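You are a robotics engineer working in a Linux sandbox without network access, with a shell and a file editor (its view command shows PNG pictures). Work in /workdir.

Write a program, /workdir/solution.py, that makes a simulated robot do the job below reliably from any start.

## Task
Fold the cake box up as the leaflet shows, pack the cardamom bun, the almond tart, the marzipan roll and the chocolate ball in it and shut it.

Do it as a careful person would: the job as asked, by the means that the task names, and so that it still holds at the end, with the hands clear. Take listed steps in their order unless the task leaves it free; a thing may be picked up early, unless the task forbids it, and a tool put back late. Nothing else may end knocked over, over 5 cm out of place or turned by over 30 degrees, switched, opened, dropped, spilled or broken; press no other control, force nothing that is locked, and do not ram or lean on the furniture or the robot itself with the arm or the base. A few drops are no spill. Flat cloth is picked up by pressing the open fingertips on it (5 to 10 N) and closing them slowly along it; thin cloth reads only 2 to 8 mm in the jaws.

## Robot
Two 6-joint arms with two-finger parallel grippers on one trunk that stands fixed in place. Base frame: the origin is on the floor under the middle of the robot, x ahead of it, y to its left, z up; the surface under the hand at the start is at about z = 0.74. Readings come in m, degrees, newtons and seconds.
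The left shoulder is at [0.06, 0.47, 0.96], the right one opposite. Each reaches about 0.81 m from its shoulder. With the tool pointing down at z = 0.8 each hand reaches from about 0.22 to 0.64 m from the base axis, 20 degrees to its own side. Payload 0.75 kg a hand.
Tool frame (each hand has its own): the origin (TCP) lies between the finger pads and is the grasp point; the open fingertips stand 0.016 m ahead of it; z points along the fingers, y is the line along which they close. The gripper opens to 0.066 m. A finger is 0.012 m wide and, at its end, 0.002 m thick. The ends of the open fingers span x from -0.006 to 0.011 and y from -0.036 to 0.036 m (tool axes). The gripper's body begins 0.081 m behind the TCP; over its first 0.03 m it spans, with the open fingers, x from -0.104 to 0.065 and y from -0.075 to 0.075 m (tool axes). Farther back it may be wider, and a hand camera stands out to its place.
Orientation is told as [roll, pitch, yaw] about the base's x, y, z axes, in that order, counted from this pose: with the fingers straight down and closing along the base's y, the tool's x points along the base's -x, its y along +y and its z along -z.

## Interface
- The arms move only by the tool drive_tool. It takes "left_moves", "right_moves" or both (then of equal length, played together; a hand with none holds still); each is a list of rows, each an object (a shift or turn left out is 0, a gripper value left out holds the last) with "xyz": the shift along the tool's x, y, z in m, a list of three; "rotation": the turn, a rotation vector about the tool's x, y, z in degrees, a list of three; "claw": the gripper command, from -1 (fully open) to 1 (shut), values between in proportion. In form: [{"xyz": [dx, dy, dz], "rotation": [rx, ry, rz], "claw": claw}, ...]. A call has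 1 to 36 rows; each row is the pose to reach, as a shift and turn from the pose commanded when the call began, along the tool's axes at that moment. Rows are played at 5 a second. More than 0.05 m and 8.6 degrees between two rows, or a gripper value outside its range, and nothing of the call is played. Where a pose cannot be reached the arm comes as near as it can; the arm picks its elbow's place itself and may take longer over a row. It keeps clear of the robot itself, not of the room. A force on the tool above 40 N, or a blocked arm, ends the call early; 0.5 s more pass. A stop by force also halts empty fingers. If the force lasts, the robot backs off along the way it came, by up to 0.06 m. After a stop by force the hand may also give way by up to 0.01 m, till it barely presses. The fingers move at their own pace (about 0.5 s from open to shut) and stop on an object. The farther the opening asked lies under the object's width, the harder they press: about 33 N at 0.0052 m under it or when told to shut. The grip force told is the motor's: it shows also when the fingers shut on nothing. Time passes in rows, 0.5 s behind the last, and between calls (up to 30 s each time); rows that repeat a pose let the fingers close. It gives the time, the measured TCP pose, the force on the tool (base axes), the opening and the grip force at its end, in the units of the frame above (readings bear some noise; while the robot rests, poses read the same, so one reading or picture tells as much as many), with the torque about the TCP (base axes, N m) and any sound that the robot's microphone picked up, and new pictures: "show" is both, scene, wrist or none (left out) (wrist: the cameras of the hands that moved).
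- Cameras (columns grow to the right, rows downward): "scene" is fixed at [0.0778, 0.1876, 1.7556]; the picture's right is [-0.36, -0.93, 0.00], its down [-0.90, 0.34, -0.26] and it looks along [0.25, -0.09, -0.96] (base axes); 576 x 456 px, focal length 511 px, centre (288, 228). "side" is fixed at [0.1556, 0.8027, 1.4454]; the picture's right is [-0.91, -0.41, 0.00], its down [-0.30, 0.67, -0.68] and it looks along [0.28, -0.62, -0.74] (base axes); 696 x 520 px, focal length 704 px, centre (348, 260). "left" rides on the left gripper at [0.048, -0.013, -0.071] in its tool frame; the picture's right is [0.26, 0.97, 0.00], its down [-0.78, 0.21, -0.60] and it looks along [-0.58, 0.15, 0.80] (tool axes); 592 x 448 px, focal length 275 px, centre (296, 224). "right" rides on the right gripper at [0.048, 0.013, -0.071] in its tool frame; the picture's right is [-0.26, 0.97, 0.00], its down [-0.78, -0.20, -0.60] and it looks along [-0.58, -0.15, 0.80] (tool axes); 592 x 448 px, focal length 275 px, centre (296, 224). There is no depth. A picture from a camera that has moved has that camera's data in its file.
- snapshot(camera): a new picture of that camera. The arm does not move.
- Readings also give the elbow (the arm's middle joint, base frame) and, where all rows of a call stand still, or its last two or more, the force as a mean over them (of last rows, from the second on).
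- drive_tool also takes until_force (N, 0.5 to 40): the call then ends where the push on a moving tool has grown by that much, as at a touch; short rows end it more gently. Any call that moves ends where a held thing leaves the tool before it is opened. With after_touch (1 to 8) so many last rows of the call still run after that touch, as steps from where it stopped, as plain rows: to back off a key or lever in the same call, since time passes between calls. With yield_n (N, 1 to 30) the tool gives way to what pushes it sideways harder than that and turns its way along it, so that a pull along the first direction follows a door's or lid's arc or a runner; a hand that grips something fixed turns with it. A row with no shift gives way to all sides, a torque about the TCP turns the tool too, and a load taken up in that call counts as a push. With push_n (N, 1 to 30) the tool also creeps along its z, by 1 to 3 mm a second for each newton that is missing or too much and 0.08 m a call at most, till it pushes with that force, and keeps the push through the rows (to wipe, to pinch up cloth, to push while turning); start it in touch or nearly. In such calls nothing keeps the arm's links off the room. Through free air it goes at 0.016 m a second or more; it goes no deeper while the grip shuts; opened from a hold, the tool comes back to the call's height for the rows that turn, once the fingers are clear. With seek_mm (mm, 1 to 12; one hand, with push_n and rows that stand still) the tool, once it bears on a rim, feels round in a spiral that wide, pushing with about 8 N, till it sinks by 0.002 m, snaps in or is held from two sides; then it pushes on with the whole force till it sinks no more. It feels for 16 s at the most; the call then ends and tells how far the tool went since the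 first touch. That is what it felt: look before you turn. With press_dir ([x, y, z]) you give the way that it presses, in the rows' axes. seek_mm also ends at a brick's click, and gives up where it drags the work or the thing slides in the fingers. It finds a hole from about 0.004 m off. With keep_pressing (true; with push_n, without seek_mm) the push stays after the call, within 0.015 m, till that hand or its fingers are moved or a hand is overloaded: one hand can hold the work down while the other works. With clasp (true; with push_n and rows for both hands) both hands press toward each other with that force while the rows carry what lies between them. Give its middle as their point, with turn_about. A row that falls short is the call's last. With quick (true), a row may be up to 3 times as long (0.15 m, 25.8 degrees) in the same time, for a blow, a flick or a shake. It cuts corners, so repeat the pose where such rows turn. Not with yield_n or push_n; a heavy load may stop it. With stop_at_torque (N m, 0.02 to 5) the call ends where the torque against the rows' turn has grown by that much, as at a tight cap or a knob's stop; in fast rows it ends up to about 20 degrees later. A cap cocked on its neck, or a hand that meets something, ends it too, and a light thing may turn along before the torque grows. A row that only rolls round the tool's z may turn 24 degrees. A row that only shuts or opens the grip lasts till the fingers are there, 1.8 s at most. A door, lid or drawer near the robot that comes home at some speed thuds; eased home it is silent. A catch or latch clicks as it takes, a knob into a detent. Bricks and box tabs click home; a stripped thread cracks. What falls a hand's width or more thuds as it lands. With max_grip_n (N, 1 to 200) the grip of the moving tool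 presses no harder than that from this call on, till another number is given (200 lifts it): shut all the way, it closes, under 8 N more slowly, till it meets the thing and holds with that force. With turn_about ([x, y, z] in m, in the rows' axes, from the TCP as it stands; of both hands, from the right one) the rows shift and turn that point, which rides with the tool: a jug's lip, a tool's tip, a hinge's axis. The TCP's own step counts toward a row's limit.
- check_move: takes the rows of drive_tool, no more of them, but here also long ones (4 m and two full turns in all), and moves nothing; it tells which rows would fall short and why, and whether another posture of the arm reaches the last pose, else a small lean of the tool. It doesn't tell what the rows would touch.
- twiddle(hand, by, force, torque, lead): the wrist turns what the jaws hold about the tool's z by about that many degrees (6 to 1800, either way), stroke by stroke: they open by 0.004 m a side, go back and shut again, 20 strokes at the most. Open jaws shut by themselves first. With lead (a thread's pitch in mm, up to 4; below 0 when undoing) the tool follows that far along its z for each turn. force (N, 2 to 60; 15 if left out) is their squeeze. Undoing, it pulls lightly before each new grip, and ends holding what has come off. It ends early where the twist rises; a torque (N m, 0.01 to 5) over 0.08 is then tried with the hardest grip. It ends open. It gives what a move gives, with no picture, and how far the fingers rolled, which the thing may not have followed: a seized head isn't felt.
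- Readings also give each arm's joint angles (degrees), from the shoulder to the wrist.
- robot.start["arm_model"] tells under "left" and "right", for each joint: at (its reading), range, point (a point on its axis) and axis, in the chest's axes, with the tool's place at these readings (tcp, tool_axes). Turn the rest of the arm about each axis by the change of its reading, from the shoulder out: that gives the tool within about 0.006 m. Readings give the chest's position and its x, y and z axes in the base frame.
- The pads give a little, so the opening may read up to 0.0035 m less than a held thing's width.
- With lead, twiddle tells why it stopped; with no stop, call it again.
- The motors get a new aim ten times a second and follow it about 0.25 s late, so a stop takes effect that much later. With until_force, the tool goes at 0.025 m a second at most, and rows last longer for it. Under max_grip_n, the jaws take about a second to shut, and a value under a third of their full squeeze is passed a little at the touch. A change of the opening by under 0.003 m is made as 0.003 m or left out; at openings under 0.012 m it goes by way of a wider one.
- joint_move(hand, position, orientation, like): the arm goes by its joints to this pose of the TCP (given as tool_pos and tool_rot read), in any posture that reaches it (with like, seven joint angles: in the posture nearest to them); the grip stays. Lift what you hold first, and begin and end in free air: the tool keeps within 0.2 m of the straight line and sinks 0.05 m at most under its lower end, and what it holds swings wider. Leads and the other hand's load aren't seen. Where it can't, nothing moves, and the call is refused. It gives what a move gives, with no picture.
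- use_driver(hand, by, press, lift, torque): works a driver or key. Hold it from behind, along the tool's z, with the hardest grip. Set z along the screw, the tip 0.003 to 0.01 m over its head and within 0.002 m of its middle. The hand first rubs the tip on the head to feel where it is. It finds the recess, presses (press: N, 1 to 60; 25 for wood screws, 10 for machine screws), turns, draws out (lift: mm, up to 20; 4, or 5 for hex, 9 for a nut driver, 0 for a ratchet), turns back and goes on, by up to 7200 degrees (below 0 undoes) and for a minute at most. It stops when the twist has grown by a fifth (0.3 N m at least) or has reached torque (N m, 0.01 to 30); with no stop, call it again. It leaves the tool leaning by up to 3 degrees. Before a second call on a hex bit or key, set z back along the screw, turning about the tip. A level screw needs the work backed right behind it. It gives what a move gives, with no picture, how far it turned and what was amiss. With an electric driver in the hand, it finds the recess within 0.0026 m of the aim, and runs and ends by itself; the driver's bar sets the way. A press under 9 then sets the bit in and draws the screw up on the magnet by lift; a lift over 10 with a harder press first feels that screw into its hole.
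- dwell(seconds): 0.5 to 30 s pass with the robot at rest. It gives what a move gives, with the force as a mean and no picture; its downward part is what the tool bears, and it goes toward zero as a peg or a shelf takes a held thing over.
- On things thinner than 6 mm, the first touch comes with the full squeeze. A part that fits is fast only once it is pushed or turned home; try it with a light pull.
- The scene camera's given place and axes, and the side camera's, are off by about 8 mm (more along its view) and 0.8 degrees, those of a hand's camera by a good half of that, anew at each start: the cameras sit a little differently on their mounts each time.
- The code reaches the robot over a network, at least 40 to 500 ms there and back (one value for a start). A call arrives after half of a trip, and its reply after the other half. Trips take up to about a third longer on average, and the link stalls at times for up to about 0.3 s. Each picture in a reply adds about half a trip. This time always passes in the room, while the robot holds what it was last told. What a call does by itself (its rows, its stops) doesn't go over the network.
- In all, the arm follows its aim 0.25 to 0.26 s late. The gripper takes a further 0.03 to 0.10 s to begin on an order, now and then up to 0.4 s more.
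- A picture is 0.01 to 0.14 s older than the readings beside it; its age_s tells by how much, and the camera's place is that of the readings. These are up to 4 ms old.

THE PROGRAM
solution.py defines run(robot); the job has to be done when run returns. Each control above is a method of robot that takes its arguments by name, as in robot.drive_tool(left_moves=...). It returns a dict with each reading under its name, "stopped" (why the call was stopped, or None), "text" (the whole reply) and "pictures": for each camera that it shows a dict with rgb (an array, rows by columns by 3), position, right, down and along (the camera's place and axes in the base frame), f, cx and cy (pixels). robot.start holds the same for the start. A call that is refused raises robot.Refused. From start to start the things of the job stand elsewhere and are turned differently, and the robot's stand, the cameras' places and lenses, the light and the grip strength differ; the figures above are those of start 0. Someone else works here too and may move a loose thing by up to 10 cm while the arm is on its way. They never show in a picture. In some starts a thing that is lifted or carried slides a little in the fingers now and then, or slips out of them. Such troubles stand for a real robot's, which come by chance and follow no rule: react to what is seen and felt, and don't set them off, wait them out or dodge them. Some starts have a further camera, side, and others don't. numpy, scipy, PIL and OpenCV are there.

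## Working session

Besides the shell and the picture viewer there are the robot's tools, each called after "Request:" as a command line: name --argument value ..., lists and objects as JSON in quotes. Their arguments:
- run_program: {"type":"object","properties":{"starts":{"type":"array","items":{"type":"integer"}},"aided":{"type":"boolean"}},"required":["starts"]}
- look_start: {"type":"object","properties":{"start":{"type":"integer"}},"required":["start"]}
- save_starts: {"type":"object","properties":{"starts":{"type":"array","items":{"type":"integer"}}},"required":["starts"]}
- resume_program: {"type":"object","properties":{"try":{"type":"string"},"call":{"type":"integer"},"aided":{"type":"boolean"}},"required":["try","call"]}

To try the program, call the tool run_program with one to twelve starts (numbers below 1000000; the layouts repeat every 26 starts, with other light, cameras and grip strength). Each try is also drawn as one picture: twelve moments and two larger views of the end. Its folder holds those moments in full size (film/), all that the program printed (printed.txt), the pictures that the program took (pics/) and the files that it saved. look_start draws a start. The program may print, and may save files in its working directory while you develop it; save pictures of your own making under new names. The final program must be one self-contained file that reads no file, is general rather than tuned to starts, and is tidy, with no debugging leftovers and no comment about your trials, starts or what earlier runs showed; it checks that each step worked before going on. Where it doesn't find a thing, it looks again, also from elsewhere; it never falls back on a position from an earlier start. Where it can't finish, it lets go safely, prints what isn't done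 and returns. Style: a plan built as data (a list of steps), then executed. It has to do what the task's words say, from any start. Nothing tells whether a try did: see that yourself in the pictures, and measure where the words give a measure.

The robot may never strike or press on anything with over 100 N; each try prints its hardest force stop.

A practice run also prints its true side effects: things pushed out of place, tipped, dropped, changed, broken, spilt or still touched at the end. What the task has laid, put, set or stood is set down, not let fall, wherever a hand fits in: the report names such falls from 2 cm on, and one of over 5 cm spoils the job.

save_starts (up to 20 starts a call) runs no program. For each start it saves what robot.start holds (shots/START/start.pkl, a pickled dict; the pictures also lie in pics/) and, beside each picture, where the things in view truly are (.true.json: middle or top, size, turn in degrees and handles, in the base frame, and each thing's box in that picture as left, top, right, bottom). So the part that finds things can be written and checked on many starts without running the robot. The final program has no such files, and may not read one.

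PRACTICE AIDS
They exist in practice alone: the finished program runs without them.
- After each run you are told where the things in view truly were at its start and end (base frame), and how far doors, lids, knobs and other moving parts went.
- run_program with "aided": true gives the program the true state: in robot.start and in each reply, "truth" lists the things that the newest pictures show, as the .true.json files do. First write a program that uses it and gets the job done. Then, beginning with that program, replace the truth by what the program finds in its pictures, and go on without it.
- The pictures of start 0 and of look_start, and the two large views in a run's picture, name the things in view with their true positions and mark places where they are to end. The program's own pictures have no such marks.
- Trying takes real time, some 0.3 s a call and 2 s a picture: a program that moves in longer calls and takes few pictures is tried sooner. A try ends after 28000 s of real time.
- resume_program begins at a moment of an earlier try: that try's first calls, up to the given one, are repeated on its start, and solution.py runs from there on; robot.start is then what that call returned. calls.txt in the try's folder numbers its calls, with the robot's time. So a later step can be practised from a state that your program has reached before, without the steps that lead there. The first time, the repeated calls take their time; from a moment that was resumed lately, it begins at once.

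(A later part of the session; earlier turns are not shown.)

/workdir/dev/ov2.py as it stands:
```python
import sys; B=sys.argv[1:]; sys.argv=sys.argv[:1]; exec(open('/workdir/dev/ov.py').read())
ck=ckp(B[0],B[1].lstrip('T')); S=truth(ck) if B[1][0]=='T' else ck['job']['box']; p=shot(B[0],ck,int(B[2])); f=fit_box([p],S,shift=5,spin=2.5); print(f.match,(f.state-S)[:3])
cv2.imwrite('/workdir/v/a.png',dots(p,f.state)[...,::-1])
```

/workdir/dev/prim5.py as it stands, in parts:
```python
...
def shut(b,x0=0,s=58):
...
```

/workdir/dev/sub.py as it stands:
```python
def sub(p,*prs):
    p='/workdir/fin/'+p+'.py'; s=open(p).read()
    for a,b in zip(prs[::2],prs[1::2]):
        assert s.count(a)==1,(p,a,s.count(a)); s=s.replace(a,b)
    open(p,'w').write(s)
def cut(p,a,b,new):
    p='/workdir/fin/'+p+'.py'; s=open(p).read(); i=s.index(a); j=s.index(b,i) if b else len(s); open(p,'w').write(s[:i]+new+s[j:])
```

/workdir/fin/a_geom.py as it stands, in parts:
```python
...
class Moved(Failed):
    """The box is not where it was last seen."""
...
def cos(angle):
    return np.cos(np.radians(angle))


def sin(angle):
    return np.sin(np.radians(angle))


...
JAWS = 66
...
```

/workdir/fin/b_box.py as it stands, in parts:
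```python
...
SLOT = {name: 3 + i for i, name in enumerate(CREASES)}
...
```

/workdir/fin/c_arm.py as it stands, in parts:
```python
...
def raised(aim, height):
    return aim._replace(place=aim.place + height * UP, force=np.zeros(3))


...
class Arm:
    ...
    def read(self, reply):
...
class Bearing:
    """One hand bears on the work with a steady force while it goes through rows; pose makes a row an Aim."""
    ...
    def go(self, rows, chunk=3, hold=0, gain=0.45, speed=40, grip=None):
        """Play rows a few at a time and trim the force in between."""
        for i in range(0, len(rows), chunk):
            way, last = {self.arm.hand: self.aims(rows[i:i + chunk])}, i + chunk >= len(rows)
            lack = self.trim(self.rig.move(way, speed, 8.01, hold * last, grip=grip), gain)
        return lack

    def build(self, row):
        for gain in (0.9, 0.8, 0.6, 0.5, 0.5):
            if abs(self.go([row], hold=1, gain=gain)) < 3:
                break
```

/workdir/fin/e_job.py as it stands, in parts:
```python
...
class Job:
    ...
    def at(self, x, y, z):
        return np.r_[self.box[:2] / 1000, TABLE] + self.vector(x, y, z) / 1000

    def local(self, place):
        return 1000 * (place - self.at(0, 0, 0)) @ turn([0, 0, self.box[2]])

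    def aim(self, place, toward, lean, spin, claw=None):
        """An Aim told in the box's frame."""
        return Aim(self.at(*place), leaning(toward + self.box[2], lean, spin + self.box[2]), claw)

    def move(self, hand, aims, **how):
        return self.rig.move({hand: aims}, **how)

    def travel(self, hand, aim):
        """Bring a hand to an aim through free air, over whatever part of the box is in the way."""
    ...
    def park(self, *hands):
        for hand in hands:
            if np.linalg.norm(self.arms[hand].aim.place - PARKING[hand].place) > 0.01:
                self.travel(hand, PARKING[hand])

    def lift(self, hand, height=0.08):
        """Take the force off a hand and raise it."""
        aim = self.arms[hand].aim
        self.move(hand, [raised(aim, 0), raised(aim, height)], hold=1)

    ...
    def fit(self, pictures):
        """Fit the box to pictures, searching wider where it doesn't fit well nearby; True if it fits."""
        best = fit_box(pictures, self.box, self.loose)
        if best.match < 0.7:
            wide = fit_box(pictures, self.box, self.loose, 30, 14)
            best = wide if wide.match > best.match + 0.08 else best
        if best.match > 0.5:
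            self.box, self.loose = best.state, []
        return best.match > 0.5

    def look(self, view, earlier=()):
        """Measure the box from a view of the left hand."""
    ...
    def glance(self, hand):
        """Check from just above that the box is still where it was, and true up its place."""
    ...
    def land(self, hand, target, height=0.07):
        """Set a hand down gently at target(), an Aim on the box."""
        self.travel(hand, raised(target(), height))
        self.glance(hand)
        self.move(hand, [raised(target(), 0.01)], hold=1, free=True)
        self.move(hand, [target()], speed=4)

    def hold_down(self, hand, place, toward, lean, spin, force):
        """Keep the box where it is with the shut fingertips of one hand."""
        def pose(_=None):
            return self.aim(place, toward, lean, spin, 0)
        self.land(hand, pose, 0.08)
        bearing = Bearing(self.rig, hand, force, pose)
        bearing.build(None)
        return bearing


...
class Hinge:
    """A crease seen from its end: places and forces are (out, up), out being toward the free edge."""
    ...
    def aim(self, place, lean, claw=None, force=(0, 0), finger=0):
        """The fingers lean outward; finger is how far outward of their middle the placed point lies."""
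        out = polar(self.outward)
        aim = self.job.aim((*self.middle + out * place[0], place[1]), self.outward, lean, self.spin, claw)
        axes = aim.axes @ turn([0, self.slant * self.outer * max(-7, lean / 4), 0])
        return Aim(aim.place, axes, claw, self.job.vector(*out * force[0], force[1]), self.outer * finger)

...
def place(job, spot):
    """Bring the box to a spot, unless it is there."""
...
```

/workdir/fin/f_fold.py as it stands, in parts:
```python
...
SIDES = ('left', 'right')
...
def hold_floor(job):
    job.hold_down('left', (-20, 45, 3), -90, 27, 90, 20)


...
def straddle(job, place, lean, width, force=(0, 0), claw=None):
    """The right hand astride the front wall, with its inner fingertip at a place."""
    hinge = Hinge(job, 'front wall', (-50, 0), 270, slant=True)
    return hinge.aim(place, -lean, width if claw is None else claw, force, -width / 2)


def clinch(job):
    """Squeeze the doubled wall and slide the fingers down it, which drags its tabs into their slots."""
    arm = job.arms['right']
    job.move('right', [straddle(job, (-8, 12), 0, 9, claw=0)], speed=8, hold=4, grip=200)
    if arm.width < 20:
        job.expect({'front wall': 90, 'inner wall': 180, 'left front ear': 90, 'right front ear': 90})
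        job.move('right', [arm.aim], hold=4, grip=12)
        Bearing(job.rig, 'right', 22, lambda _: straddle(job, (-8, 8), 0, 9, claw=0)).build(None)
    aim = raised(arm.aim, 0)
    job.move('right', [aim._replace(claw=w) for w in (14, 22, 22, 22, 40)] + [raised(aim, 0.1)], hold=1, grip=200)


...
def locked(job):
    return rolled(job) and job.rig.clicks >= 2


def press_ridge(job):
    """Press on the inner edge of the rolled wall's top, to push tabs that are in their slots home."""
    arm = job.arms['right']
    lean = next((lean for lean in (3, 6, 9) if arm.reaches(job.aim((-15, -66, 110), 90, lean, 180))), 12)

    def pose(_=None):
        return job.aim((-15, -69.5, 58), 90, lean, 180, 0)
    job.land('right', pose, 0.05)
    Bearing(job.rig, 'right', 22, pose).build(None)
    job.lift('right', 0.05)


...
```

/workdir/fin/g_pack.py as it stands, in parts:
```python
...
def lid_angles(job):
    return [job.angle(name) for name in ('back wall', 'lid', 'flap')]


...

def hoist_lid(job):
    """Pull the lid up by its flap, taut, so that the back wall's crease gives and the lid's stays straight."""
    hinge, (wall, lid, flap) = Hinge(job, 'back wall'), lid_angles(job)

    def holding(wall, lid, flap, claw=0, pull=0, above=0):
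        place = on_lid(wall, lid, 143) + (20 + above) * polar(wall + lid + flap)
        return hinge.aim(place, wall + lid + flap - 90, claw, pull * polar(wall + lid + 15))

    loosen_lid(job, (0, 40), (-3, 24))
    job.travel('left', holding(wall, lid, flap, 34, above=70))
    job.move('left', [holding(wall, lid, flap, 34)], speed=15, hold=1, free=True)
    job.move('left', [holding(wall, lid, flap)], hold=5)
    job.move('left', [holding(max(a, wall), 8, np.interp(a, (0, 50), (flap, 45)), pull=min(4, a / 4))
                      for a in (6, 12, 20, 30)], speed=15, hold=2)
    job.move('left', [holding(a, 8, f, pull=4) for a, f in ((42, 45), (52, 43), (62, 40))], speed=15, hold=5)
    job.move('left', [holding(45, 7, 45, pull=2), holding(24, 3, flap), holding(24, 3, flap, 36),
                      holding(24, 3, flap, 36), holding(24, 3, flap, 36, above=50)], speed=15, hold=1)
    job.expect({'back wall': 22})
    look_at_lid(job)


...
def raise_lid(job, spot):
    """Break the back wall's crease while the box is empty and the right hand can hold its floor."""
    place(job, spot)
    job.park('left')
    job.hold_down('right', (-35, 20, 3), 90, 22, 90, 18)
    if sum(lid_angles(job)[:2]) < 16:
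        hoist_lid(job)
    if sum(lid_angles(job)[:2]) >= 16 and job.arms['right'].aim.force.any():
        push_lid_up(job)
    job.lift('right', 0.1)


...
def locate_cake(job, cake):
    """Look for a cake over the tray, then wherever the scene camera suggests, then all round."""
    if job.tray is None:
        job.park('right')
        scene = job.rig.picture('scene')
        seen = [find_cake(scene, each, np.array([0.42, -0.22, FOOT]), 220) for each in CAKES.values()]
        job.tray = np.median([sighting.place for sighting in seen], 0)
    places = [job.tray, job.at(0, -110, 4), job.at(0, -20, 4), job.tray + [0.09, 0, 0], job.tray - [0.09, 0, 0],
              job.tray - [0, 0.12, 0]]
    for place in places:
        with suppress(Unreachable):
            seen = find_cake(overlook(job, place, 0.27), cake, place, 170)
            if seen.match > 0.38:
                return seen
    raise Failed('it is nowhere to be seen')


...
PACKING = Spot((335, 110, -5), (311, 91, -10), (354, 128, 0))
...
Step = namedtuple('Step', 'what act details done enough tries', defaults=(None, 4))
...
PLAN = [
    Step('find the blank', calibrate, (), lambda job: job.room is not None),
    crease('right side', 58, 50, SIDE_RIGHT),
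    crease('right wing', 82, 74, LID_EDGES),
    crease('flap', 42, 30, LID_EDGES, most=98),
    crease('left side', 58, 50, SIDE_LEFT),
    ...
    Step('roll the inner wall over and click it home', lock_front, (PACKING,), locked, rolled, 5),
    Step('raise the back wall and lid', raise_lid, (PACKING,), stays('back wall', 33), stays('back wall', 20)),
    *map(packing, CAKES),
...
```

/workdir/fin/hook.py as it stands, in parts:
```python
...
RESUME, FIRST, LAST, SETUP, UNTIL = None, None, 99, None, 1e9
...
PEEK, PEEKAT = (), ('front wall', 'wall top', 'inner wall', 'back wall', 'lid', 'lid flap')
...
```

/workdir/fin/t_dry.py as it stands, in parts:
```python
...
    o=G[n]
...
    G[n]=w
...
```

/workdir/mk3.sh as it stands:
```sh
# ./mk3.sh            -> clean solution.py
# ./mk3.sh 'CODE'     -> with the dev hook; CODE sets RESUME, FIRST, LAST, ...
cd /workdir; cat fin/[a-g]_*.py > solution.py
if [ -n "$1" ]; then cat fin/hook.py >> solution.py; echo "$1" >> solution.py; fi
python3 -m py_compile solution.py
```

```bash
cd /workdir; python3 - <<'EOF'
exec(open('/workdir/dev/sub.py').read())
sub('e_job','''        self.travel(hand, raised(target(), height))
        self.glance(hand)
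        self.move(hand, [raised(target(), 0.01)], hold=1, free=True)
''','''        self.travel(hand, raised(target(), height)._replace(claw=JAWS))
        self.glance(hand)
        hover = [raised(target(), height)] * int((JAWS - target().claw) / 20)
        self.move(hand, [*hover, raised(target(), 0.01)], hold=1, free=True)
''',
'''    def hold_down(self, hand, place, toward, lean, spin, force):
        """Keep the box where it is with the shut fingertips of one hand."""
        def pose(_=None):
            return self.aim(place, toward, lean, spin, 0)
''','''    def hold_down(self, hand, place, toward, lean, spin, force, claw=0):
        """Keep the box where it is with the fingertips of one hand."""
        def pose(_=None):
            return self.aim(place, toward, lean, spin, claw)
''',
'''        if best.match < 0.7:''','''        if best.match < 0.75:''')
sub('c_arm','''        for gain in (0.9, 0.8, 0.6, 0.5, 0.5):
            if abs(self.go([row], hold=1, gain=gain)) < 3:
                break
''','''        for gain in (0.9, 0.8, 0.6, 0.5, 0.5):
            if -3 < self.go([row], hold=1, gain=gain) < 3 or done():
                break
''','def build(self, row):','def build(self, row, done=bool):')
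sub('f_fold',"(-20, 45, 3), -90, 27, 90, 20)","(-5, 45, 3), -90, 27, 90, 20)",
'''    hinge = Hinge(job, 'front wall', (-50, 0), 270, slant=True)
''','''    near = job.local(np.r_[0.3, job.at(0, -70, 0)[1:]])[0]
    hinge = Hinge(job, 'front wall', (np.clip(near, -55, 0), 0), 270, slant=True)
''',
'''        Bearing(job.rig, 'right', 22, lambda _: straddle(job, (-8, 8), 0, 9, claw=0)).build(None)
''','''        with suppress(Unreachable):
            bearing = Bearing(job.rig, 'right', 23, lambda _: straddle(job, (-8, 8), 0, 9, claw=0))
            bearing.build(None, lambda: locked(job))
        job.loose = [] if locked(job) else job.loose
''',
"Bearing(job.rig, 'right', 22, pose).build(None)","Bearing(job.rig, 'right', 26, pose).build(None, lambda: locked(job))")
sub('g_pack','''def hoist_lid(job):''','''def back_ears(job):
    return min(job.angle(f'{side} back ear') for side in SIDES)


def flatten_ears(job, spot):
    """Fold the back ears flat to the sides once more: the rising back wall jams under an ear that sticks out."""
    place(job, spot)
    job.park('left')
    job.hold_down('right', (0, -70, 58), 90, 35, 180, 12, JAWS)
    for name, sx in (('left back ear', -1), ('right back ear', 1)):
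        if job.angle(name) < 85:
            way = [job.aim((sx * (91.4 - 40 * sin(angle)), 73.3 + 40 * cos(angle), 36), -90, 15, 90, 0)
                   for angle in np.linspace(job.angle(name) - 32, 153, 9)]
            job.travel('left', raised(way[0], 0.04))
            job.loose.append({name: (60, 108)})
            job.move('left', way[:1], hold=1, free=True)
            job.move('left', way, speed=12, hold=10)
            job.move('left', [way[-3], way[-5], raised(way[-5], 0.045)], speed=15)
    job.lift('right')
    job.look(lambda: job.aim((0, 120, 130), 0, 0, 0, JAWS))


def hoist_lid(job):''',
'''    job.move('left', [holding(wall, lid, flap)], hold=5)
''','''    job.move('left', [holding(wall, lid, flap)], hold=5)
    if job.arms['left'].width < 0.6:
        raise Moved('the fingers missed the flap')
''',
"pull=min(4, a / 4))","pull=min(5, a / 3))","pull=4) for a, f","pull=5) for a, f",
'''    if sum(lid_angles(job)[:2]) < 16:
        hoist_lid(job)
    if sum(lid_angles(job)[:2]) >= 16 and''','''    if job.angle('back wall') < 14:
        hoist_lid(job)
    if job.angle('back wall') >= 14 and''',
'''    Step('raise the back wall''','''    Step('set the back ears square', flatten_ears, (PACKING,), lambda job: back_ears(job) >= 83,
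         lambda job: back_ears(job) >= 70, 2),
    Step('raise the back wall''')
EOF
cat > dev/x2.py <<'EOF'
def fix(job):
    job.box[SLOT['left back ear']]=74
    for i in (14,16,21): PLAN[i]=PLAN[i]._replace(tries=1+(i==16),enough=None)
    for i in (17,18,19,20): PLAN[i]=PLAN[i]._replace(tries=2,enough=lambda job:True)
RESUME='076_start48/1840';FIRST=14;SETUP=fix;UNTIL=2400;PEEK=('shut_lid',)
EOF
./mk3.sh; python3 fin/t_dry.py 380 160 2 | tail -5 | cut -c1-200; ./mk3.sh "$(cat dev/x2.py)"
```

```text
--- FAILED 1155 Moved the fingers missed the flap hoist_lid<raise_lid<run<run<<module>
--- FAILED 1183 Moved the fingers missed the flap hoist_lid<raise_lid<run<run<<module>
--- FAILED 1211 Moved the fingers missed the flap hoist_lid<raise_lid<run<run<<module>
--- FAILED 1239 Moved the fingers missed the flap hoist_lid<raise_lid<run<run<<module>
dry 1501 s 1249 calls /tmp/tmp4h799_6v
```

```bash
cd /workdir; cat fin/t_dry.py
```

```text
"dry run of the final program on a perfect arm with faked sight: python3 fin/t_dry.py x y yaw"
import os,sys,tempfile,numpy as np
src=''.join(open(f'/workdir/fin/{n}.py').read() for n in ('a_geom','b_box','c_arm','d_find','e_job','f_fold','g_pack','hook'))
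os.chdir(tempfile.mkdtemp()); G={'__name__':'solution'}; exec(compile(src,'solution.py','exec'),G); g=type('g',(),G)
X=[float(v) for v in sys.argv[1:4]] or [380,140,0]
class Fake:
    def __init__(s):
        s.t=0; s.w={'left':.066,'right':.066}; s.q={}; s.cmd={}; s.seen=set()
        for h,p in (('left',[.3185,.1558,1.03]),('right',[.389,-.15,.98])):
            s.q[h]=G['inverse'](h,np.array(p),G['DOWNWARD'],np.array([0,0,1.4,0,1.5,0])); s.cmd[h]=G['forward'](h,s.q[h])
        s.start=s.rd(); s.start['pictures']={c:{'rgb':np.zeros((4,4,3),'u1')} for c in ('scene','left','right')}
    def rd(s):
        r={'time_s':round(s.t,1),'text':'','stopped':None}
        for h in s.q:
            q=s.q[h]
            if G['JOB']: q=G['JOB'].arms[h].drive.q if s.use is None or h not in s.use else s.use[h]
            p,R=G['forward'](h,q); q=np.degrees(q*G['JOINT_SIGN'][h])
            r.update({h+'_tool_pos':p,h+'_tool_rot':G['Rotation'].from_matrix(R@G['DOWNWARD'].T).as_euler('xyz',degrees=True),h+'_joint angles':[q[0],q[1],0,*q[2:]],
                      h+'_ft_force':[0,0,-G['JOB'].arms[h].drive.aim.force[2] if G['JOB'] else 0],h+'_ft_torque':[0,0,0],h+'_width':s.w[h],h+'_finger_force':3*bool(s.w[h]>0 and s.held)})
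        return r
    use=None; held=0
    def drive_tool(s,**k):
        rows=sys._getframe(2).f_locals['rows']; src=sys._getframe(2).f_locals['source']; s.use={h:d.q for h,d in rows[src[-1]].items()}
        for row in rows[:src[-1]+1]:
            for h,d in row.items():
                q=np.degrees(d.q); p=d.aim.place
                m=[n for n,c in (('q2',q[1]>67),('q5',abs(q[4])<10),('q4',abs(q[3])>165),('q6',abs(q[5])>168),('q3',q[2]<22),('plate',p[0]<(.275 if d.aim.force[2]<-5 else .245) and p[2]<.9)) if c]
                key=(h,tuple(m),G['P'].step)
                if m and key not in s.seen: s.seen.add(key); G['log']('--- NEAR',m,h,np.round(p,3),np.round(q))
        for h in ('left','right'):
            assert len(k.get(h+'_moves',[]))<=36
            last=np.zeros(3),np.eye(3)
            for row in k.get(h+'_moves',[]):
                now=np.array(row['xyz']),G['turn'](row['rotation']); assert G['steps_between'](last,now,.05,8.6)==1; last=now
                if 'claw' in row: s.w[h]=max((1-row['claw'])*.033,s.held if h=='right' else 0)
        s.t+=.2*len(k.get('left_moves') or k.get('right_moves'))+.9; r=s.rd(); s.use=None; return r
    def check_move(s,**k): s.t+=.2; return {'text':''}
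    def dwell(s,seconds): s.t+=seconds; return s.rd()
F=Fake(); G['Rig'].picture=lambda s,c:type('P',(),dict(camera=c))
def fit_box(p,state,free=(),shift=0,spin=0): return G['Fit'](state.copy(),None,.9,None)
G['_fit_box']=fit_box
def cal(job):
    job.box[:3]=X; job.park('left','right'); state=job.box.copy()
    for hand,views in G['CALIBRATION_VIEWS'].items():
        job.box[:3]=np.clip(state[:3],(330,100,-10),(400,200 if hand=='left' else 150,10))
        for v in views:
            with G['suppress'](G['Unreachable']): job.travel(hand,job.aim(*v,66))
        job.park(hand)
    job.box=state; job.room=np.full(G['GRID'].shape[:2],100,'f4')
G['PLAN'][0]=G['PLAN'][0]._replace(act=cal); S=G['SLOT']
def after(n,f):
    o=G[n]
    def w(job,*a,**k): o(job,*a,**k); f(job,*a,**k)
    G[n]=w
    for i,s in enumerate(G['PLAN']):
        if s.act is o: G['PLAN'][i]=s._replace(act=w)
def setv(job,**k):
    for n,v in k.items(): job.box[S[n.replace('_',' ')]]=v
after('pinch_up',lambda j,h,*a:setv(j,**{h.name:12}))
after('lever_up',lambda j,h,*a:setv(j,**{h.name:j.angle(h.name)+24}))
after('fold_over',lambda j,h,*a:setv(j,**{h.name:88}))
after('swing_ear',lambda j,s,e:setv(j,**{f'{s} {e} ear':80,f'{s} side':76}))
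after('wedge_front',lambda j,*a:setv(j,front_wall=42,inner_wall=16))
after('press_ridge',lambda j:setattr(j.rig,'clicks',2))
after('carry',lambda j,goal,side='right':setv(j,**{side+' side':min(88 if j.angle(side+" side")>73 else 66,j.angle(side+" side")+14)}))
TR=np.array([float(v) for v in sys.argv[4:6]] or [.40,-.22])
def find_cake(p,cake,near,reach):
    F.held=2*G['half_sizes'](cake)[1]/1000
    return G['Sighting'](.8,near if reach<50 else np.r_[TR,.744],float(sys.argv[6]) if len(sys.argv)>6 else 30.)
G['_find_cake']=find_cake
G['run'](F)
print(''.join(l for l in open('log.txt') if l.startswith(('--- FAILED','--- NEAR','=== CRASH','Trace','  File','    ')) or 'Error' in l or l.startswith('=== STEP') and '-v' in os.environ.get('V','')),end='')
print('dry',round(F.t),'s',G['P'].n,'calls',os.getcwd())
```

```bash
cd /workdir; python3 - <<'EOF'
s=open('fin/t_dry.py').read()
s=s.replace("s.held if h=='right' else 0)","s.held if h=='right' else .001)").replace("after('press_ridge'","after('flatten_ears',lambda j,*a:setv(j,left_back_ear=88,right_back_ear=88))\nafter('press_ridge'")
open('fin/t_dry.py','w').write(s)
EOF
python3 fin/t_dry.py 380 160 2 | tail -12 | cut -c1-200
```

```text
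The box is folded, packed and shut.
--- NEAR ['q2'] right [0.361 0.141 0.752] [65. 67. 37. -5. 50. 11.]
--- NEAR ['q2'] right [0.291 0.155 0.766] [ 63.  67.  35.  24.  59. -56.]
dry 1604 s 1295 calls /tmp/tmpuv7_khtj
```

Request:
resume_program --try "076_start48" --call 1840 --aided true

```text
start 48: the program ran to its end; ended at 2071 s after 351 calls; force stops 1, the hardest at 40 N; side effects: cake bun broken; picture: runs/079_start48/film.png
truly, at the start (base frame, m): cake box middle [0.378, 0.155, 0.741], turned 2.0 degrees; cardamom bun middle [0.369, -0.141, 0.757], turned -163.0 degrees; cake box inside top [0.378, 0.156, 0.743], turned 2.0 degrees; almond tart middle [0.316, -0.253, 0.757], turned -79.0 degrees; marzipan roll middle [0.399, -0.229, 0.756], turned -68.0 degrees; chocolate ball middle [0.288, -0.162, 0.759], turned -163.0 degrees; cake box front wall middle [0.381, 0.052, 0.741], turned to -0.0 degrees (shut 90.0, open 0.0); cake box left side middle [0.26, 0.151, 0.741], turned to -0.0 degrees (shut 90.0, open 0.0); cake box wall top middle [0.382, 0.022, 0.741], turned to -0.0 degrees (shut 90.0, open 0.0); cake box left front ear middle [0.263, 0.049, 0.741], turned to -0.0 degrees (shut 90.0, open 0.0); cake box inner wall middle [0.383, -0.008, 0.741], turned to -0.0 degrees (shut 90.0, open 0.0); cake tray middle [0.344, -0.198, 0.745], turned -163.0 degrees; cake box back wall middle [0.375, 0.258, 0.741], turned to -0.0 degrees (shut 90.0, open 0.0); cake box right side middle [0.496, 0.159, 0.741], turned to -0.0 degrees (shut 90.0, open 0.0); cake box right front ear middle [0.499, 0.056, 0.741], turned to -0.0 degrees (shut 90.0, open 0.0); cake box left back ear middle [0.257, 0.253, 0.741], turned to 0.0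 degrees (shut 90.0, open 0.0)
truly, at the end (base frame, m): cake box middle [0.34, 0.098, 0.741], turned -5.0 degrees; cardamom bun middle [0.367, -0.14, 0.757], turned -159.0 degrees; cake box inside top [0.34, 0.099, 0.743], turned -5.0 degrees; almond tart middle [0.313, 0.083, 0.756], turned -99.0 degrees; marzipan roll middle [0.384, 0.071, 0.755], turned -121.0 degrees; chocolate ball middle [0.294, 0.139, 0.758], turned 157.0 degrees; cake box lid flap middle [0.346, 0.165, 0.938], turned to 31.6 degrees (shut 90.0, open 0.0); cake box lid middle [0.349, 0.194, 0.852], turned to 51.5 degrees (shut 90.0, open 0.0); cake box left lid wing middle [0.26, 0.182, 0.851], turned to 89.2 degrees (shut 90.0, open 0.0); cake tray middle [0.344, -0.198, 0.745], turned -163.0 degrees; cake box right lid wing middle [0.434, 0.165, 0.851], turned to 88.3 degrees (shut 90.0, open 0.0); cake box back wall middle [0.349, 0.191, 0.762], turned to 49.7 degrees (shut 90.0, open 0.0); cake box left back ear middle [0.285, 0.177, 0.768], turned to 89.6 degrees (shut 90.0, open 0.0); cake box right back ear middle [0.408, 0.165, 0.768], turned to 89.0 degrees (shut 90.0, open 0.0); cake box left side middle [0.249, 0.106, 0.768], turned to 90.3 degrees (shut 90.0, open 0.0); cake box right side middle [0.431, 0.089, 0.768], turned to 90.2 degrees (shut 90.0, open 0.0)
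truly, parts that move: cake box front wall turns from 90 (shut) to 0 (open) degrees: -0 at the start, -0 to 90.5 on the way, 89.6 at the end; cake box left side turns from 90 (shut) to 0 (open) degrees: -0 at the start, -0 to 90.5 on the way, 90.3 at the end; cake box wall top turns from 90 (shut) to 0 (open) degrees: -0 at the start, -0 to 80.7 on the way, 80.5 at the end; cake box left front ear turns from 90 (shut) to 0 (open) degrees: -0 at the start, -0 to 89.6 on the way, 89.6 at the end; cake box inner wall turns from 90 (shut) to 0 (open) degrees: -0 at the start, -0 to 110.1 on the way, 98.6 at the end; cake box back wall turns from 90 (shut) to 0 (open) degrees: -0 at the start, -1.4 to 91.2 on the way, 49.7 at the end; cake box right side turns from 90 (shut) to 0 (open) degrees: -0 at the start, -0 to 90.4 on the way, 90.2 at the end; cake box right front ear turns from 90 (shut) to 0 (open) degrees: -0 at the start, -0 to 89.6 on the way, 89.6 at the end
Could not shut the lid: it did not stay.
Not done: shut the lid
```

```bash
cd /workdir; grep -E '^---|^STOP|^===|^TEXT|^SHORT|^CAKE' runs/079_start48/log.txt | cut -c1-170; grep -A80 'STEP 21' runs/079_start48/log.txt | sed -E 's/shut_lid<run |both<shut_lid |front wall=|wall top=|inner wall=|back wall=|lid flap=|lid=//g' | cut -c1-135
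```

```text
=== STEP 14 roll the inner wall over and click it home 1840 t1618
TEXT 1857 ['heard: click, click']
STOP 1859 stopped in row 2 (right hand): the force on the tool passed its limit 
=== end None 1859 t1641 332 108 -5 d 0.3 -0.5 -0.1 fw90 iw178 f60 rs90 rfe90 rbe80 rw88(-5) ls90 lfe90 lbe74 lw90(-3) 
=== STEP 15 set the back ears square 1859 t1641
--- flatten_ears<run 1892 t1682 332 105 -5 d 0.8 -0.5 0.2 fw90 iw179 f60 rs90 rfe90 rbe95 rw88(-5) ls90 lfe90 lbe95 lw89(-3) 
=== end None 1892 t1682 332 105 -5 d 0.8 -0.5 0.2 fw90 iw179 f60 rs90 rfe90 rbe95 rw88(-5) ls90 lfe90 lbe95 lw89(-3) 
=== STEP 16 raise the back wall and lid 1892 t1682
--- look_at_lid<hoist_lid 1927 t1721 337 114 -5 d -0.2 -0.7 0.4 fw90 iw179 bw24 f56 rs90 rfe90 rbe95 rw88(-3) ls90 lfe90 lbe95 lw89 
--- look_at_lid<push_lid_up 1941 t1744 337 113 -5 d -0.7 -0.6 0.2 fw90 iw179 bw40 l0(+5) f56 rs90 rfe90 rbe95 rw88(-4) ls90 lfe90 lbe95 lw89 
=== end None 1943 t1747 337 113 -5 d -0.7 -0.6 0.2 fw90 iw179 bw40 l0(+5) f56 rs90 rfe90 rbe95 rw88(-4) ls90 lfe90 lbe95 lw89 
=== STEP 17 pack the cardamom bun 1943 t1747
CAKE 1948 bun scene 220 match 0.57 368 -140 0 err -1.0 1.0 -163.0 local 54 -250 17 tilt 0
CAKE 1948 tart scene 220 match 0.52 316 -253 100.0 err 0.0 0.0 -79.0 local 10 -366 17 tilt 0
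CAKE 1948 roll scene 220 match 0.64 400 -231 110.0 err 1.0 -2.0 -68.0 local 91 -335 16 tilt 2
CAKE 1948 ball scene 220 match 0.73 289 -162 0 err 1.0 0.0 -163.0 local -25 -278 19 tilt 0
CAKE 1951 bun right 170 match 0.77 368 -142 0 err -1.0 -0.5 -163.0 local 54 -250 17 tilt 0
CAKE 1956 bun right 24 match 0.82 369 -142 0 err 0.0 -0.5 -163.0 local 54 -250 17 tilt 0
STOP 1964 stopped in row 2 (right hand): the held thing left the tool; the comma
--- FAILED 1968 Failed it slipped from the fingers pack<run<run<<module><_run_code
--- survey<run 1974 t1795 336 113 -5 d -0.1 -1.2 0.3 fw90 iw179 bw40 l3 f56 rs90 rfe90 rbe95 rw88(-3) ls90 lfe90 lbe95 lw89 
CAKE 1979 bun right 170 match 0.67 368 -143 0 err -1.0 -1.5 -161.0 local 54 -249 17 tilt 0
CAKE 1984 bun right 24 match 0.71 369 -142 0 err 0.0 -0.5 -161.0 local 54 -249 17 tilt 0
STOP 1990 stopped in row 10 (right hand): the held thing left the tool; the comm
STOP 1992 stopped in row 1 (right hand): the held thing left the tool; the comma
--- FAILED 1998 Failed it slipped from the fingers pack<run<run<<module><_run_code
--- survey<run 2004 t1842 336 113 -5 d -0.1 -0.9 0.2 fw90 iw179 bw40 l3 f56 rs90 rfe90 rbe95(+3) rw88(-3) ls90 lfe90 lbe95 lw89 
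=== end None 2004 t1842 336 113 -5 d -0.1 -0.9 0.2 fw90 iw179 bw40 l3 f56 rs90 rfe90 rbe95(+3) rw88(-3) ls90 lfe90 lbe95 lw89 
=== STEP 18 pack the almond tart 2004 t1842
CAKE 2009 tart right 170 match 0.88 315 -254 100.0 err -1.0 -0.5 -79.0 local 10 -366 17 tilt 0
CAKE 2014 tart right 24 match 0.83 317 -252 100.0 err 1.0 0.5 -79.0 local 10 -366 17 tilt 0
CAKE 2035 tart right 45 match 0.63 310 100 85.0 err -0.1 0.2 -98.0 local -25 -14 16 tilt 0
=== end None 2035 t1890 336 113 -5 d -0.1 -0.7 0.2 fw90 iw179 bw40 l3 f56 rs90 rfe90 rbe95(+3) rw88(-3) ls90 lfe90 lbe95 lw89 
=== STEP 19 pack the marzipan roll 2035 t1890
CAKE 2040 roll right 170 match 0.58 400 -228 115.0 err 1.0 0.5 -68.0 local 91 -335 16 tilt 2
CAKE 2045 roll right 24 match 0.63 397 -222 110.0 err -2.0 7.5 -68.0 local 91 -335 16 tilt 2
CAKE 2066 roll right 45 match 0.31 388 90 85.0 err 6.7 3.2 -121.0 local 47 -21 15 tilt 2
=== end None 2066 t1936 336 112 -6 d -0.1 0.3 0.9 fw90 iw179 bw40 l3 f56 rs90 rfe90 rbe95(+3) rw88(-3) ls90 lfe90 lbe95 lw89 
=== STEP 20 pack the chocolate ball 2066 t1936
CAKE 2071 ball right 170 match 0.83 287 -162 0 err -1.0 -0.5 -163.0 local -25 -277 19 tilt 0
CAKE 2076 ball right 24 match 0.87 288 -162 0 err 0.0 0.5 -163.0 local -25 -277 19 tilt 0
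CAKE 2097 ball right 45 match 0.68 293 156 0 err 0.4 -0.0 157.0 local -47 40 18 tilt 0
=== end None 2097 t1980 336 112 -6 d -0.2 0.6 1.0 fw90 iw179 bw40 l3 f56 rs90 rfe90 rbe95(+3) rw88(-3) ls90 lfe90 lbe95 lw89 
=== STEP 21 shut the lid 2097 t1980
--- look_at_lid<shut_lid 2189 t2067 340 98 -5 d -0.3 0.9 0.2 fw90 iw179 bw50(+3) l52 f32 rs90 rfe90 rbe89(+7) rw88(-4) ls90 lfe90 lbe90(+7) lw89 
=== end it did not stay 2189 t2067 340 98 -5 d -0.3 0.9 0.2 fw90 iw179 bw50(+3) l52 f32 rs90 rfe90 rbe89(+7) rw88(-4) ls90 lfe90 lbe90(+7) lw89 
=== cpu 8 mem 302632
=== STEP 21 shut the lid 2097 t1980
  2099 travel<shut_lid r 1984.3 [1.8 -109.6 93.6] e 1.8 2.4 3.6 / 0.7 -0.2 0.0 ff 0 0 0 F 7 11 -6 b -1 w 65.9 0.1
  PEEK 89.5 80.5 98.6 39.5 3.1 56.3 tilt 0 336 112 -6
  FIT 2102 ['r'] 5 match 0.53 0.9 -0.7 -0.8 cpu 0.0
  FIT 2103 ['s'] 10 match 0.74 0.7 1.6 -0.4 cpu 0.0
GLANCE r 2103 t1984 336 112 -6 d -0.1 0.5 0.9 fw90 iw179 bw40 l3 f56 rs90 rfe90 rbe95(+3) rw88(-3) ls90 lfe90 lbe95 lw89 
  2105 r 1986.7 [1.6 -87.9 41.8] e 1.6 4.1 1.8 / 0.4 -0.0 -0.2 ff 0 0 0 F -3 -9 6 b 1 w 65.9 0.0
  PEEK 89.5 80.5 98.6 39.5 3.1 56.3 tilt 0 336 112 -6
  2109 r 1988.4 [0.1 -80.4 40.9] e 0.1 1.6 0.9 / 0.2 0.1 0.0 ff 0 0 0 F -4 -12 5 b -1 w 65.9 0.0
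  PEEK 89.6 80.5 98.6 39.2 3.1 56.3 tilt 0 337 114 -5
  2113 travel<shut_lid l 1993.2 [-2.6 259.7 82.9] e -3.4 -7.1 -5.5 / -1.7 2.2 -2.1 ff 0 0 0 F -7 -2 7 b -2 w 65.9 0.0
  PEEK 89.6 80.5 98.6 39.2 3.0 56.3 tilt 0 337 115 -5
  2117 l 1995.4 [-6.5 174.5 70.9] e -7.3 -7.1 -7.5 / -1.3 2.1 -1.6 ff 0 0 0 F 6 3 -3 b -10 w 65.9 0.0
  PEEK 89.6 80.5 98.6 39.2 3.0 56.3 tilt 0 337 116 -5
  2121 l 1998.8 [-6.5 110.4 115.3] e -7.2 -5.7 -3.1 / -0.6 1.7 -0.9 ff -0 -1 -1 F 9 1 -11 b -3 w 65.9 0.1
  PEEK 89.6 80.5 98.6 73.0 5.5 56.3 tilt 0 337 116 -5
  2125 l 2001.4 [-7.3 58.4 110.3] e -7.6 -6.9 -1.6 / -0.4 1.1 -1.1 ff -0 -2 -2 F -8 7 8 b 1 w 65.9 0.0
  2125 r 2001.4 [-1.5 -78.9 39.5] e -1.5 3.1 -0.5 / -0.1 0.0 0.0 ff 0 1 0 F -1 -6 3 b -1 w 65.9 0.0
  PEEK 89.6 80.5 98.6 90.6 19.5 56.3 tilt 0 337 117 -5
  2129 l 2003.5 [-4.1 75.5 46.2] e -3.5 -2.7 0.9 / -1.0 1.3 0.0 ff -0 -4 -2 F -3 21 -6 b -1 w 65.9 0.1
  2129 r 2003.5 [-0.6 -79.4 39.4] e -0.6 2.6 -0.6 / -0.1 0.1 -0.1 ff 0 3 0 F -1 -16 6 b -1 w 65.9 0.0
  PEEK 90.5 80.5 98.6 91.2 27.4 56.3 tilt 0 341 114 -5
  2133 l 2006.5 [-3.8 74.1 46.3] e -3.0 -4.1 1.2 / -1.3 1.2 0.9 ff -0 -4 -2 F -1 19 -5 b -1 w 65.9 0.5
  PEEK 90.5 80.5 98.6 91.2 47.1 56.3 tilt 0 341 114 -5
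  2137 l 2009.1 [-4.9 73.5 46.1] e -4.0 -4.6 1.5 / -2.0 1.0 1.3 ff -0 -4 -2 F -1 20 -5 b -2 w 65.9 0.4
  PEEK 90.5 80.5 98.6 91.2 60.2 56.3 tilt 0 340 114 -5
  2141 l 2010.8 [-5.5 74.2 46.3] e -5.1 -4.2 1.4 / -1.3 0.7 0.5 ff -0 -1 -2 F -0 5 -6 b -0 w 65.9 0.1
  2141 r 2010.8 [0.1 -80.7 37.1] e 0.1 1.3 -2.9 / -0.3 -0.2 0.0 ff 0 0 0 F -4 -9 2 b -4 w 65.9 0.0
  PEEK 90.3 80.5 98.6 91.2 62.6 56.3 tilt 0 339 114 -5
  FIT 2145 ['s', 'l'] 10 match 0.78 3.6 1.2 -0.5 cpu 0.1
  2147 r 2014.3 [0.2 -92.9 116.1] e 0.2 -2.9 -6.9 / -0.8 0.5 0.1 ff 0 0 0 F 0 -6 -12 b -10 w 65.9 0.2
  PEEK 89.5 80.5 98.6 90.8 53.5 54.7 tilt 0 341 106 -5
  2151 r 2017.1 [0.9 -67.2 94.2] e 0.9 0.7 1.6 / 0.2 -0.1 -0.6 ff 0 2 0 F -3 -14 2 b -3 w 65.6 0.0
  PEEK 89.5 80.5 98.6 90.8 50.9 104.7 tilt 0 342 103 -5
  2155 l 2019.7 [-6.4 64.3 51.8] e -6.0 -13.9 7.7 / -2.6 0.5 0.6 ff -0 -2 -2 F -5 7 8 b 2 w 65.9 0.2
  2155 r 2019.7 [-2.7 -64.5 58.6] e -2.7 1.5 -2.4 / -0.1 0.4 -0.2 ff 0 2 -2 F -3 -12 4 b -1 w 65.9 0.5
  PEEK 89.5 80.5 98.6 90.2 67.6 123.3 tilt 0 340 101 -6
  2159 l 2022.3 [-7.6 66.3 48.1] e -7.5 -12.1 3.5 / -1.7 0.8 -0.1 ff -0 -1 -3 F -5 1 5 b 1 w 65.9 0.1
  2159 r 2022.3 [-0.7 -91.8 111.8] e -0.7 0.6 1.8 / 0.1 0.1 0.3 ff 0 0 0 F 1 3 -7 b -4 w 65.9 0.1
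  PEEK 89.5 80.5 98.6 85.9 75.8 67.8 tilt 0 340 98 -6
  2163 l 2024.6 [-7.4 67.9 47.7] e -7.2 -10.7 3.4 / -2.1 0.4 0.2 ff -0 -1 -4 F -9 8 6 b -1 w 65.9 0.0
  PEEK 89.6 80.5 98.6 89.2 84.1 53.3 tilt 0 339 98 -5
  2167 r 2027.0 [-0.9 -41.1 82.7] e -0.9 2.3 2.7 / 0.5 -0.3 -0.1 ff 0 0 0 F 2 3 4 b 3 w 65.9 0.1
  PEEK 89.6 80.5 98.6 89.4 84.1 52.9 tilt 0 340 98 -6
  2171 r 2030.0 [-1.1 -41.3 64.3] e -1.1 2.1 9.3 / 0.4 -0.4 0.1 ff 0 0 -8 F 1 1 16 b 14 w 65.9 0.1
  PEEK 89.6 80.5 98.6 90.0 88.1 10.5 tilt 0 340 98 -6
  2175 l 2032.8 [-2.8 157.6 165.0] e -2.7 -1.1 0.2 / -1.3 0.2 0.3 ff 0 0 0 F -0 -2 -9 b -6 w 65.9 0.1
  PEEK 89.6 80.5 98.6 90.5 87.7 10.3 tilt 0 340 98 -6
  2180 r 2053.7 [-1.8 -123.3 173.3] e -1.8 0.1 3.3 / 0.2 0.1 0.2 ff 0 0 0 F 7 12 -4 b -1 w 65.9 0.0
  PEEK 89.6 80.5 98.6 49.7 51.5 31.6 tilt 0 340 98 -6
  2185 travel<park r 2065.3 [2.2 -468.3 245.0] e -1.0 -3.1 5.0 / 0.8 -0.8 -0.6 ff 0 0 0 F 7 5 0 b 3 w 65.9 0.2
  2187 travel<look l 2067.3 [-41.2 152.1 232.1] e -1.2 2.1 2.1 / -1.3 -0.3 0.7 ff 0 0 0 F 2 -0 -8 b 0 w 65.9 0.0
  FIT 2189 ['l', 's'] 10 match 1.00 -0.2 -14.9 0.0 cpu 1.1
--- look_at_lid<shut_lid 2189 t2067 340 98 -5 d -0.3 0.9 0.2 fw90 iw179 bw50(+3) l52 f32 rs90 rfe90 rbe89(+7) rw88(-4) ls90 lfe90 lbe90
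=== end it did not stay 2189 t2067 340 98 -5 d -0.3 0.9 0.2 fw90 iw179 bw50(+3) l52 f32 rs90 rfe90 rbe89(+7) rw88(-4) ls90 lfe90 lbe90(
  2191 travel<park l 2071.1 [-69.6 319.5 238.4] e -0.9 3.1 -1.6 / -0.6 -0.1 0.2 ff 0 0 0 F 12 -4 3 b 6 w 65.9 0.0
=== cpu 8 mem 302632
```

View /workdir/runs/079_start48/film.png

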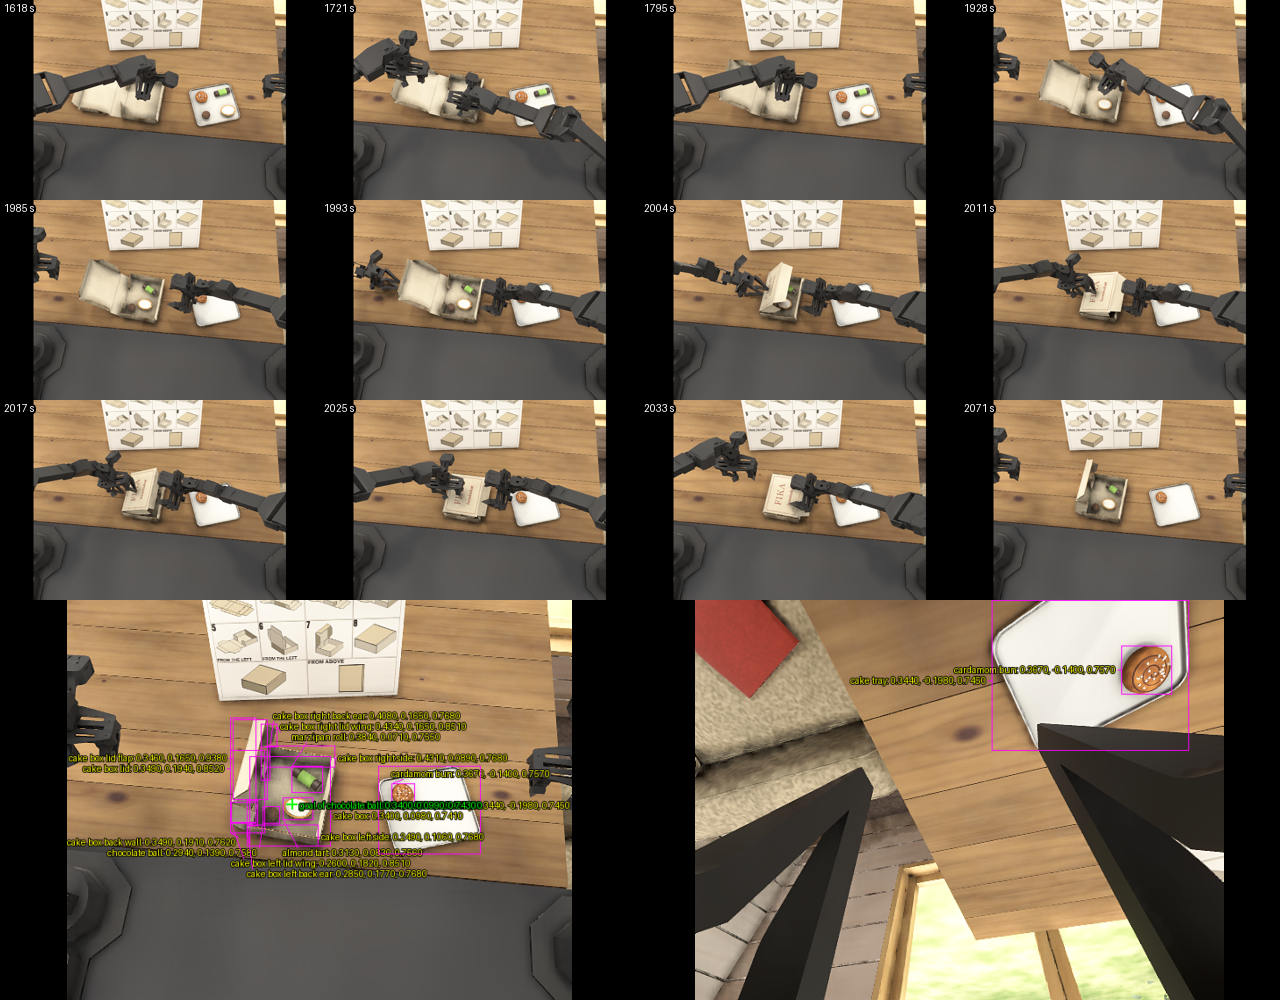

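```bash
cd /workdir; grep -A62 'STEP 17' runs/079_start48/log.txt | grep -E '^  [0-9]+ (pack|set_down)|STOP|TEXT' | sed -E 's/pack<run //' | cut -c1-135; echo; grep -A70 'STEP 18' runs/079_start48/log.txt | grep -E '^  [0-9]+ (pack|set_down)|STOP|TEXT' | sed -E 's/pack<run //' | awk '{print $1,$2,$(NF-2),$(NF-1),$NF}' | tr '\n' ';' ; echo; grep -A30 'pack the cardamom' runs/076_start48/log.txt | grep -E '^  [0-9]+ (pack|set_down)|STOP|TEXT' | sed -E 's/pack<run //' | cut -c1-135; sed -n 2,9p runs/079_start48/log.txt | cut -c1-150; grep -E 'clinch' runs/079_start48/log.txt | cut -c1-150
```

```text
  1958 r 1770.2 [52.2 -248.8 32.9] e -2.2 1.1 -1.1 / 0.0 -0.0 0.5 ff 0 0 0 F 1 3 4 b -1 w 65.9 0.2
  1960 r 1771.9 [51.9 -250.5 8.6] e -2.6 -0.5 -3.4 / -0.4 0.3 0.4 ff 0 0 0 F -3 -4 5 b -1 w 65.9 0.1
  1962 r 1775.7 [54.0 -249.2 9.7] e -0.5 0.7 -2.3 / -0.0 0.1 0.1 ff 0 0 0 F -2 -4 3 b -1 w 43.5 9.2
STOP 1964 stopped in row 2 (right hand): the held thing left the tool; the comma
  1966 r 1778.9 [56.1 -249.9 84.7] e 1.6 0.0 2.7 / -0.5 0.1 -0.0 ff 0 0 0 F 2 2 -7 b 0 w 41.9 0.0
  1968 r 1783.6 [20.5 30.4 76.8] e -2.2 -2.9 -7.7 / -1.2 0.0 -0.1 ff 0 0 0 F -10 -28 0 b -7 w 41.9 0.0
  1986 r 1817.3 [52.8 -247.1 32.8] e -1.6 2.5 -1.2 / -0.1 0.1 0.8 ff 0 0 0 F 1 3 5 b -0 w 65.9 0.1
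  1988 r 1819.1 [53.1 -250.1 10.2] e -1.3 -0.5 -1.8 / -0.4 0.1 -0.0 ff 0 0 0 F -2 -3 6 b -3 w 65.9 0.1
STOP 1990 stopped in row 10 (right hand): the held thing left the tool; the comm
STOP 1992 stopped in row 1 (right hand): the held thing left the tool; the comma
  1994 r 1824.4 [53.6 -247.0 11.1] e -0.9 2.6 -0.9 / 0.5 -0.1 0.2 ff 0 0 0 F 2 2 1 b -4 w 42.2 1.4
  1996 r 1826.2 [53.9 -247.6 85.6] e -0.5 2.0 3.6 / 0.5 -0.3 0.1 ff 0 0 0 F -0 -2 -8 b -2 w 41.6 0.1
  1998 r 1831.1 [22.2 33.0 83.2] e -0.5 -0.2 -1.3 / -0.4 -0.3 -0.5 ff 0 0 0 F -9 -28 -0 b -7 w 41.6 0.1
  2016 r 1871.2 [9.7 -362.0 34.8] e 0.1 0.9 0.8 / 0.3 -0.1 -0.1 ff 0 0 0 F 2 1 5 b -2 w 54.7 0.0
  2018 r 1873.0 [9.4 -363.1 11.2] e -0.3 -0.2 -0.8 / -0.3 0.0 -0.3 ff 0 0 0 F 4 1 6 b -1 w 54.7 0.1
  2020 r 1876.2 [7.6 -362.4 9.6] e -2.1 0.5 -2.4 / 0.0 0.1 0.3 ff 0 0 0 F -1 0 3 b -7 w 34.2 1.8
  2022 r 1877.9 [9.9 -362.8 83.6] e 0.3 0.1 1.6 / 0.2 -0.1 0.4 ff 0 0 0 F -1 -1 -8 b 0 w 34.9 3.8
  2024 r 1882.2 [-21.3 -15.5 79.7] e 0.4 -3.4 -4.8 / -1.2 -0.7 -0.1 ff 0 0 0 F -7 -22 -0 b -7 w 34.9 3.3
  2028 set_down<pack r 1884.6 [-22.6 -12.6 24.1] e -0.9 -0.4 -2.4 / -0.5 -0.4 0.0 ff 0 0 0 F 1 3 4 b 1 w 34.9 2.7
  2030 set_down<pack r 1886.1 [-24.0 -11.3 10.0] e -2.3 0.8 -1.5 / -0.0 -0.2 0.5 ff 0 0 0 F 1 5 4 b 1 w 34.9 3.3
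  2032 set_down<pack r 1887.8 [-24.4 -11.3 9.4] e -2.7 0.8 -2.1 / 0.1 0.2 0.6 ff 0 0 0 F 2 5 3 b 0 w 54.7 0.1
  2034 set_down<pack r 1890.3 [-21.6 -20.5 110.0] e 0.8 -1.6 -5.2 / -0.4 0.0 -0.1 ff 0 0 0 F -1 -2 -7 b -3 w 54.7 0.1

2016 r w 54.7 0.0;2018 r w 54.7 0.1;2020 r w 34.2 1.8;2022 r w 34.9 3.8;2024 r w 34.9 3.3;2028 set_down<pack w 34.9 2.7;2030 set_down<pack w 34.9 3.3;2032 set_down<pack w 54.7 0.1;2034 set_down<pack w 54.7 0.1;2047 r w 39.7 0.0;2049 r w 39.7 0.0;2051 r w 22.1 1.9;2053 r w 21.8 2.4;2055 r w 21.8 2.8;2059 set_down<pack w 21.8 2.4;2061 set_down<pack w 21.8 2.1;2063 set_down<pack w 40.0 0.0;2065 set_down<pack w 40.0 0.1;2078 r w 44.8 0.1;2080 r w 44.8 0.0;2082 r w 30.7 1.9;2084 r w 30.7 1.8;2086 r w 30.7 1.8;2090 set_down<pack w 30.7 1.7;2092 set_down<pack w 30.7 1.0;2094 set_down<pack w 44.8 0.1;2096 set_down<pack w 44.8 0.0;
  1842 travel<park l 1623.8 [-57.6 314.2 241.9] e 0.3 5.2 1.9 / -0.5 -0.4 0.7 ff 0 0 0 F 11 -3 2 b 5 w 65.9 0.0
  1846 travel<land r 1631.7 [-28.2 -39.7 79.4] e -0.8 0.9 -3.3 / -0.5 -0.2 0.5 ff 0 0 0 F -2 -7 3 b -1 w 65.9 0.1
  FIT 1847 ['r'] 5 match 0.80 -0.1 0.2 -0.3 cpu 0.0
GLANCE r 1847 t1632 332 108 -5 d 0.3 -0.5 -0.1 fw90 iw178(+3) f60 rs90 rfe90(-3) rbe80 rw88(-5) ls90 lfe90(-3) lbe74 lw90(-3) 
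  1849 land<lock_front r 1633.6 [-28.2 -58.2 17.5] e -1.5 -1.7 -5.1 / -1.2 0.0 -0.2 ff 0 0 0 F 0 0 4 b -1 w 33.9 0.1
  1851 land<lock_front r 1634.9 [-28.0 -58.1 10.4] e -1.4 -1.6 -2.5 / -0.5 -0.2 -0.1 ff 0 0 0 F 2 6 4 b 1 w 33.9 0.0
  1853 clinch<lock_front r 1636.6 [-27.5 -69.4 10.1] e -0.8 -0.4 -1.9 / -0.3 -0.3 -0.1 ff 0 0 0 F -7 -20 3 b -6 w 8.0 33.3
  1855 clinch<lock_front r 1638.3 [-27.2 -68.2 10.0] e -0.5 0.5 -2.0 / -0.3 -0.3 -0.1 ff 0 0 0 F -7 -19 2 b -6 w 8.6 14.6
  1853 clinch<lock_front r 1636.6 [-27.5 -69.4 10.1] e -0.8 -0.4 -1.9 / -0.3 -0.3 -0.1 ff 0 0 0 F -7 -20 3 b -6 w 8.0 33.3
  1855 clinch<lock_front r 1638.3 [-27.2 -68.2 10.0] e -0.5 0.5 -2.0 / -0.3 -0.3 -0.1 ff 0 0 0 F -7 -19 2 b -6 w 8.6 14.6
  1857 build<clinch r 1640.0 [-27.2 -68.6 8.4] e -0.5 0.1 0.4 / -0.1 -0.3 -0.1 ff 0 0 -16 F 4 10 16 b 17 w 8.6 13.1
  1859 clinch<lock_front r 1640.9 [-28.4 -75.0 4.0] e 0.0 0.0 0.0 / 0.0 0.0 0.0 ff 0 0 0 F 4 10 1 b -1 w 22.1 0.0
```

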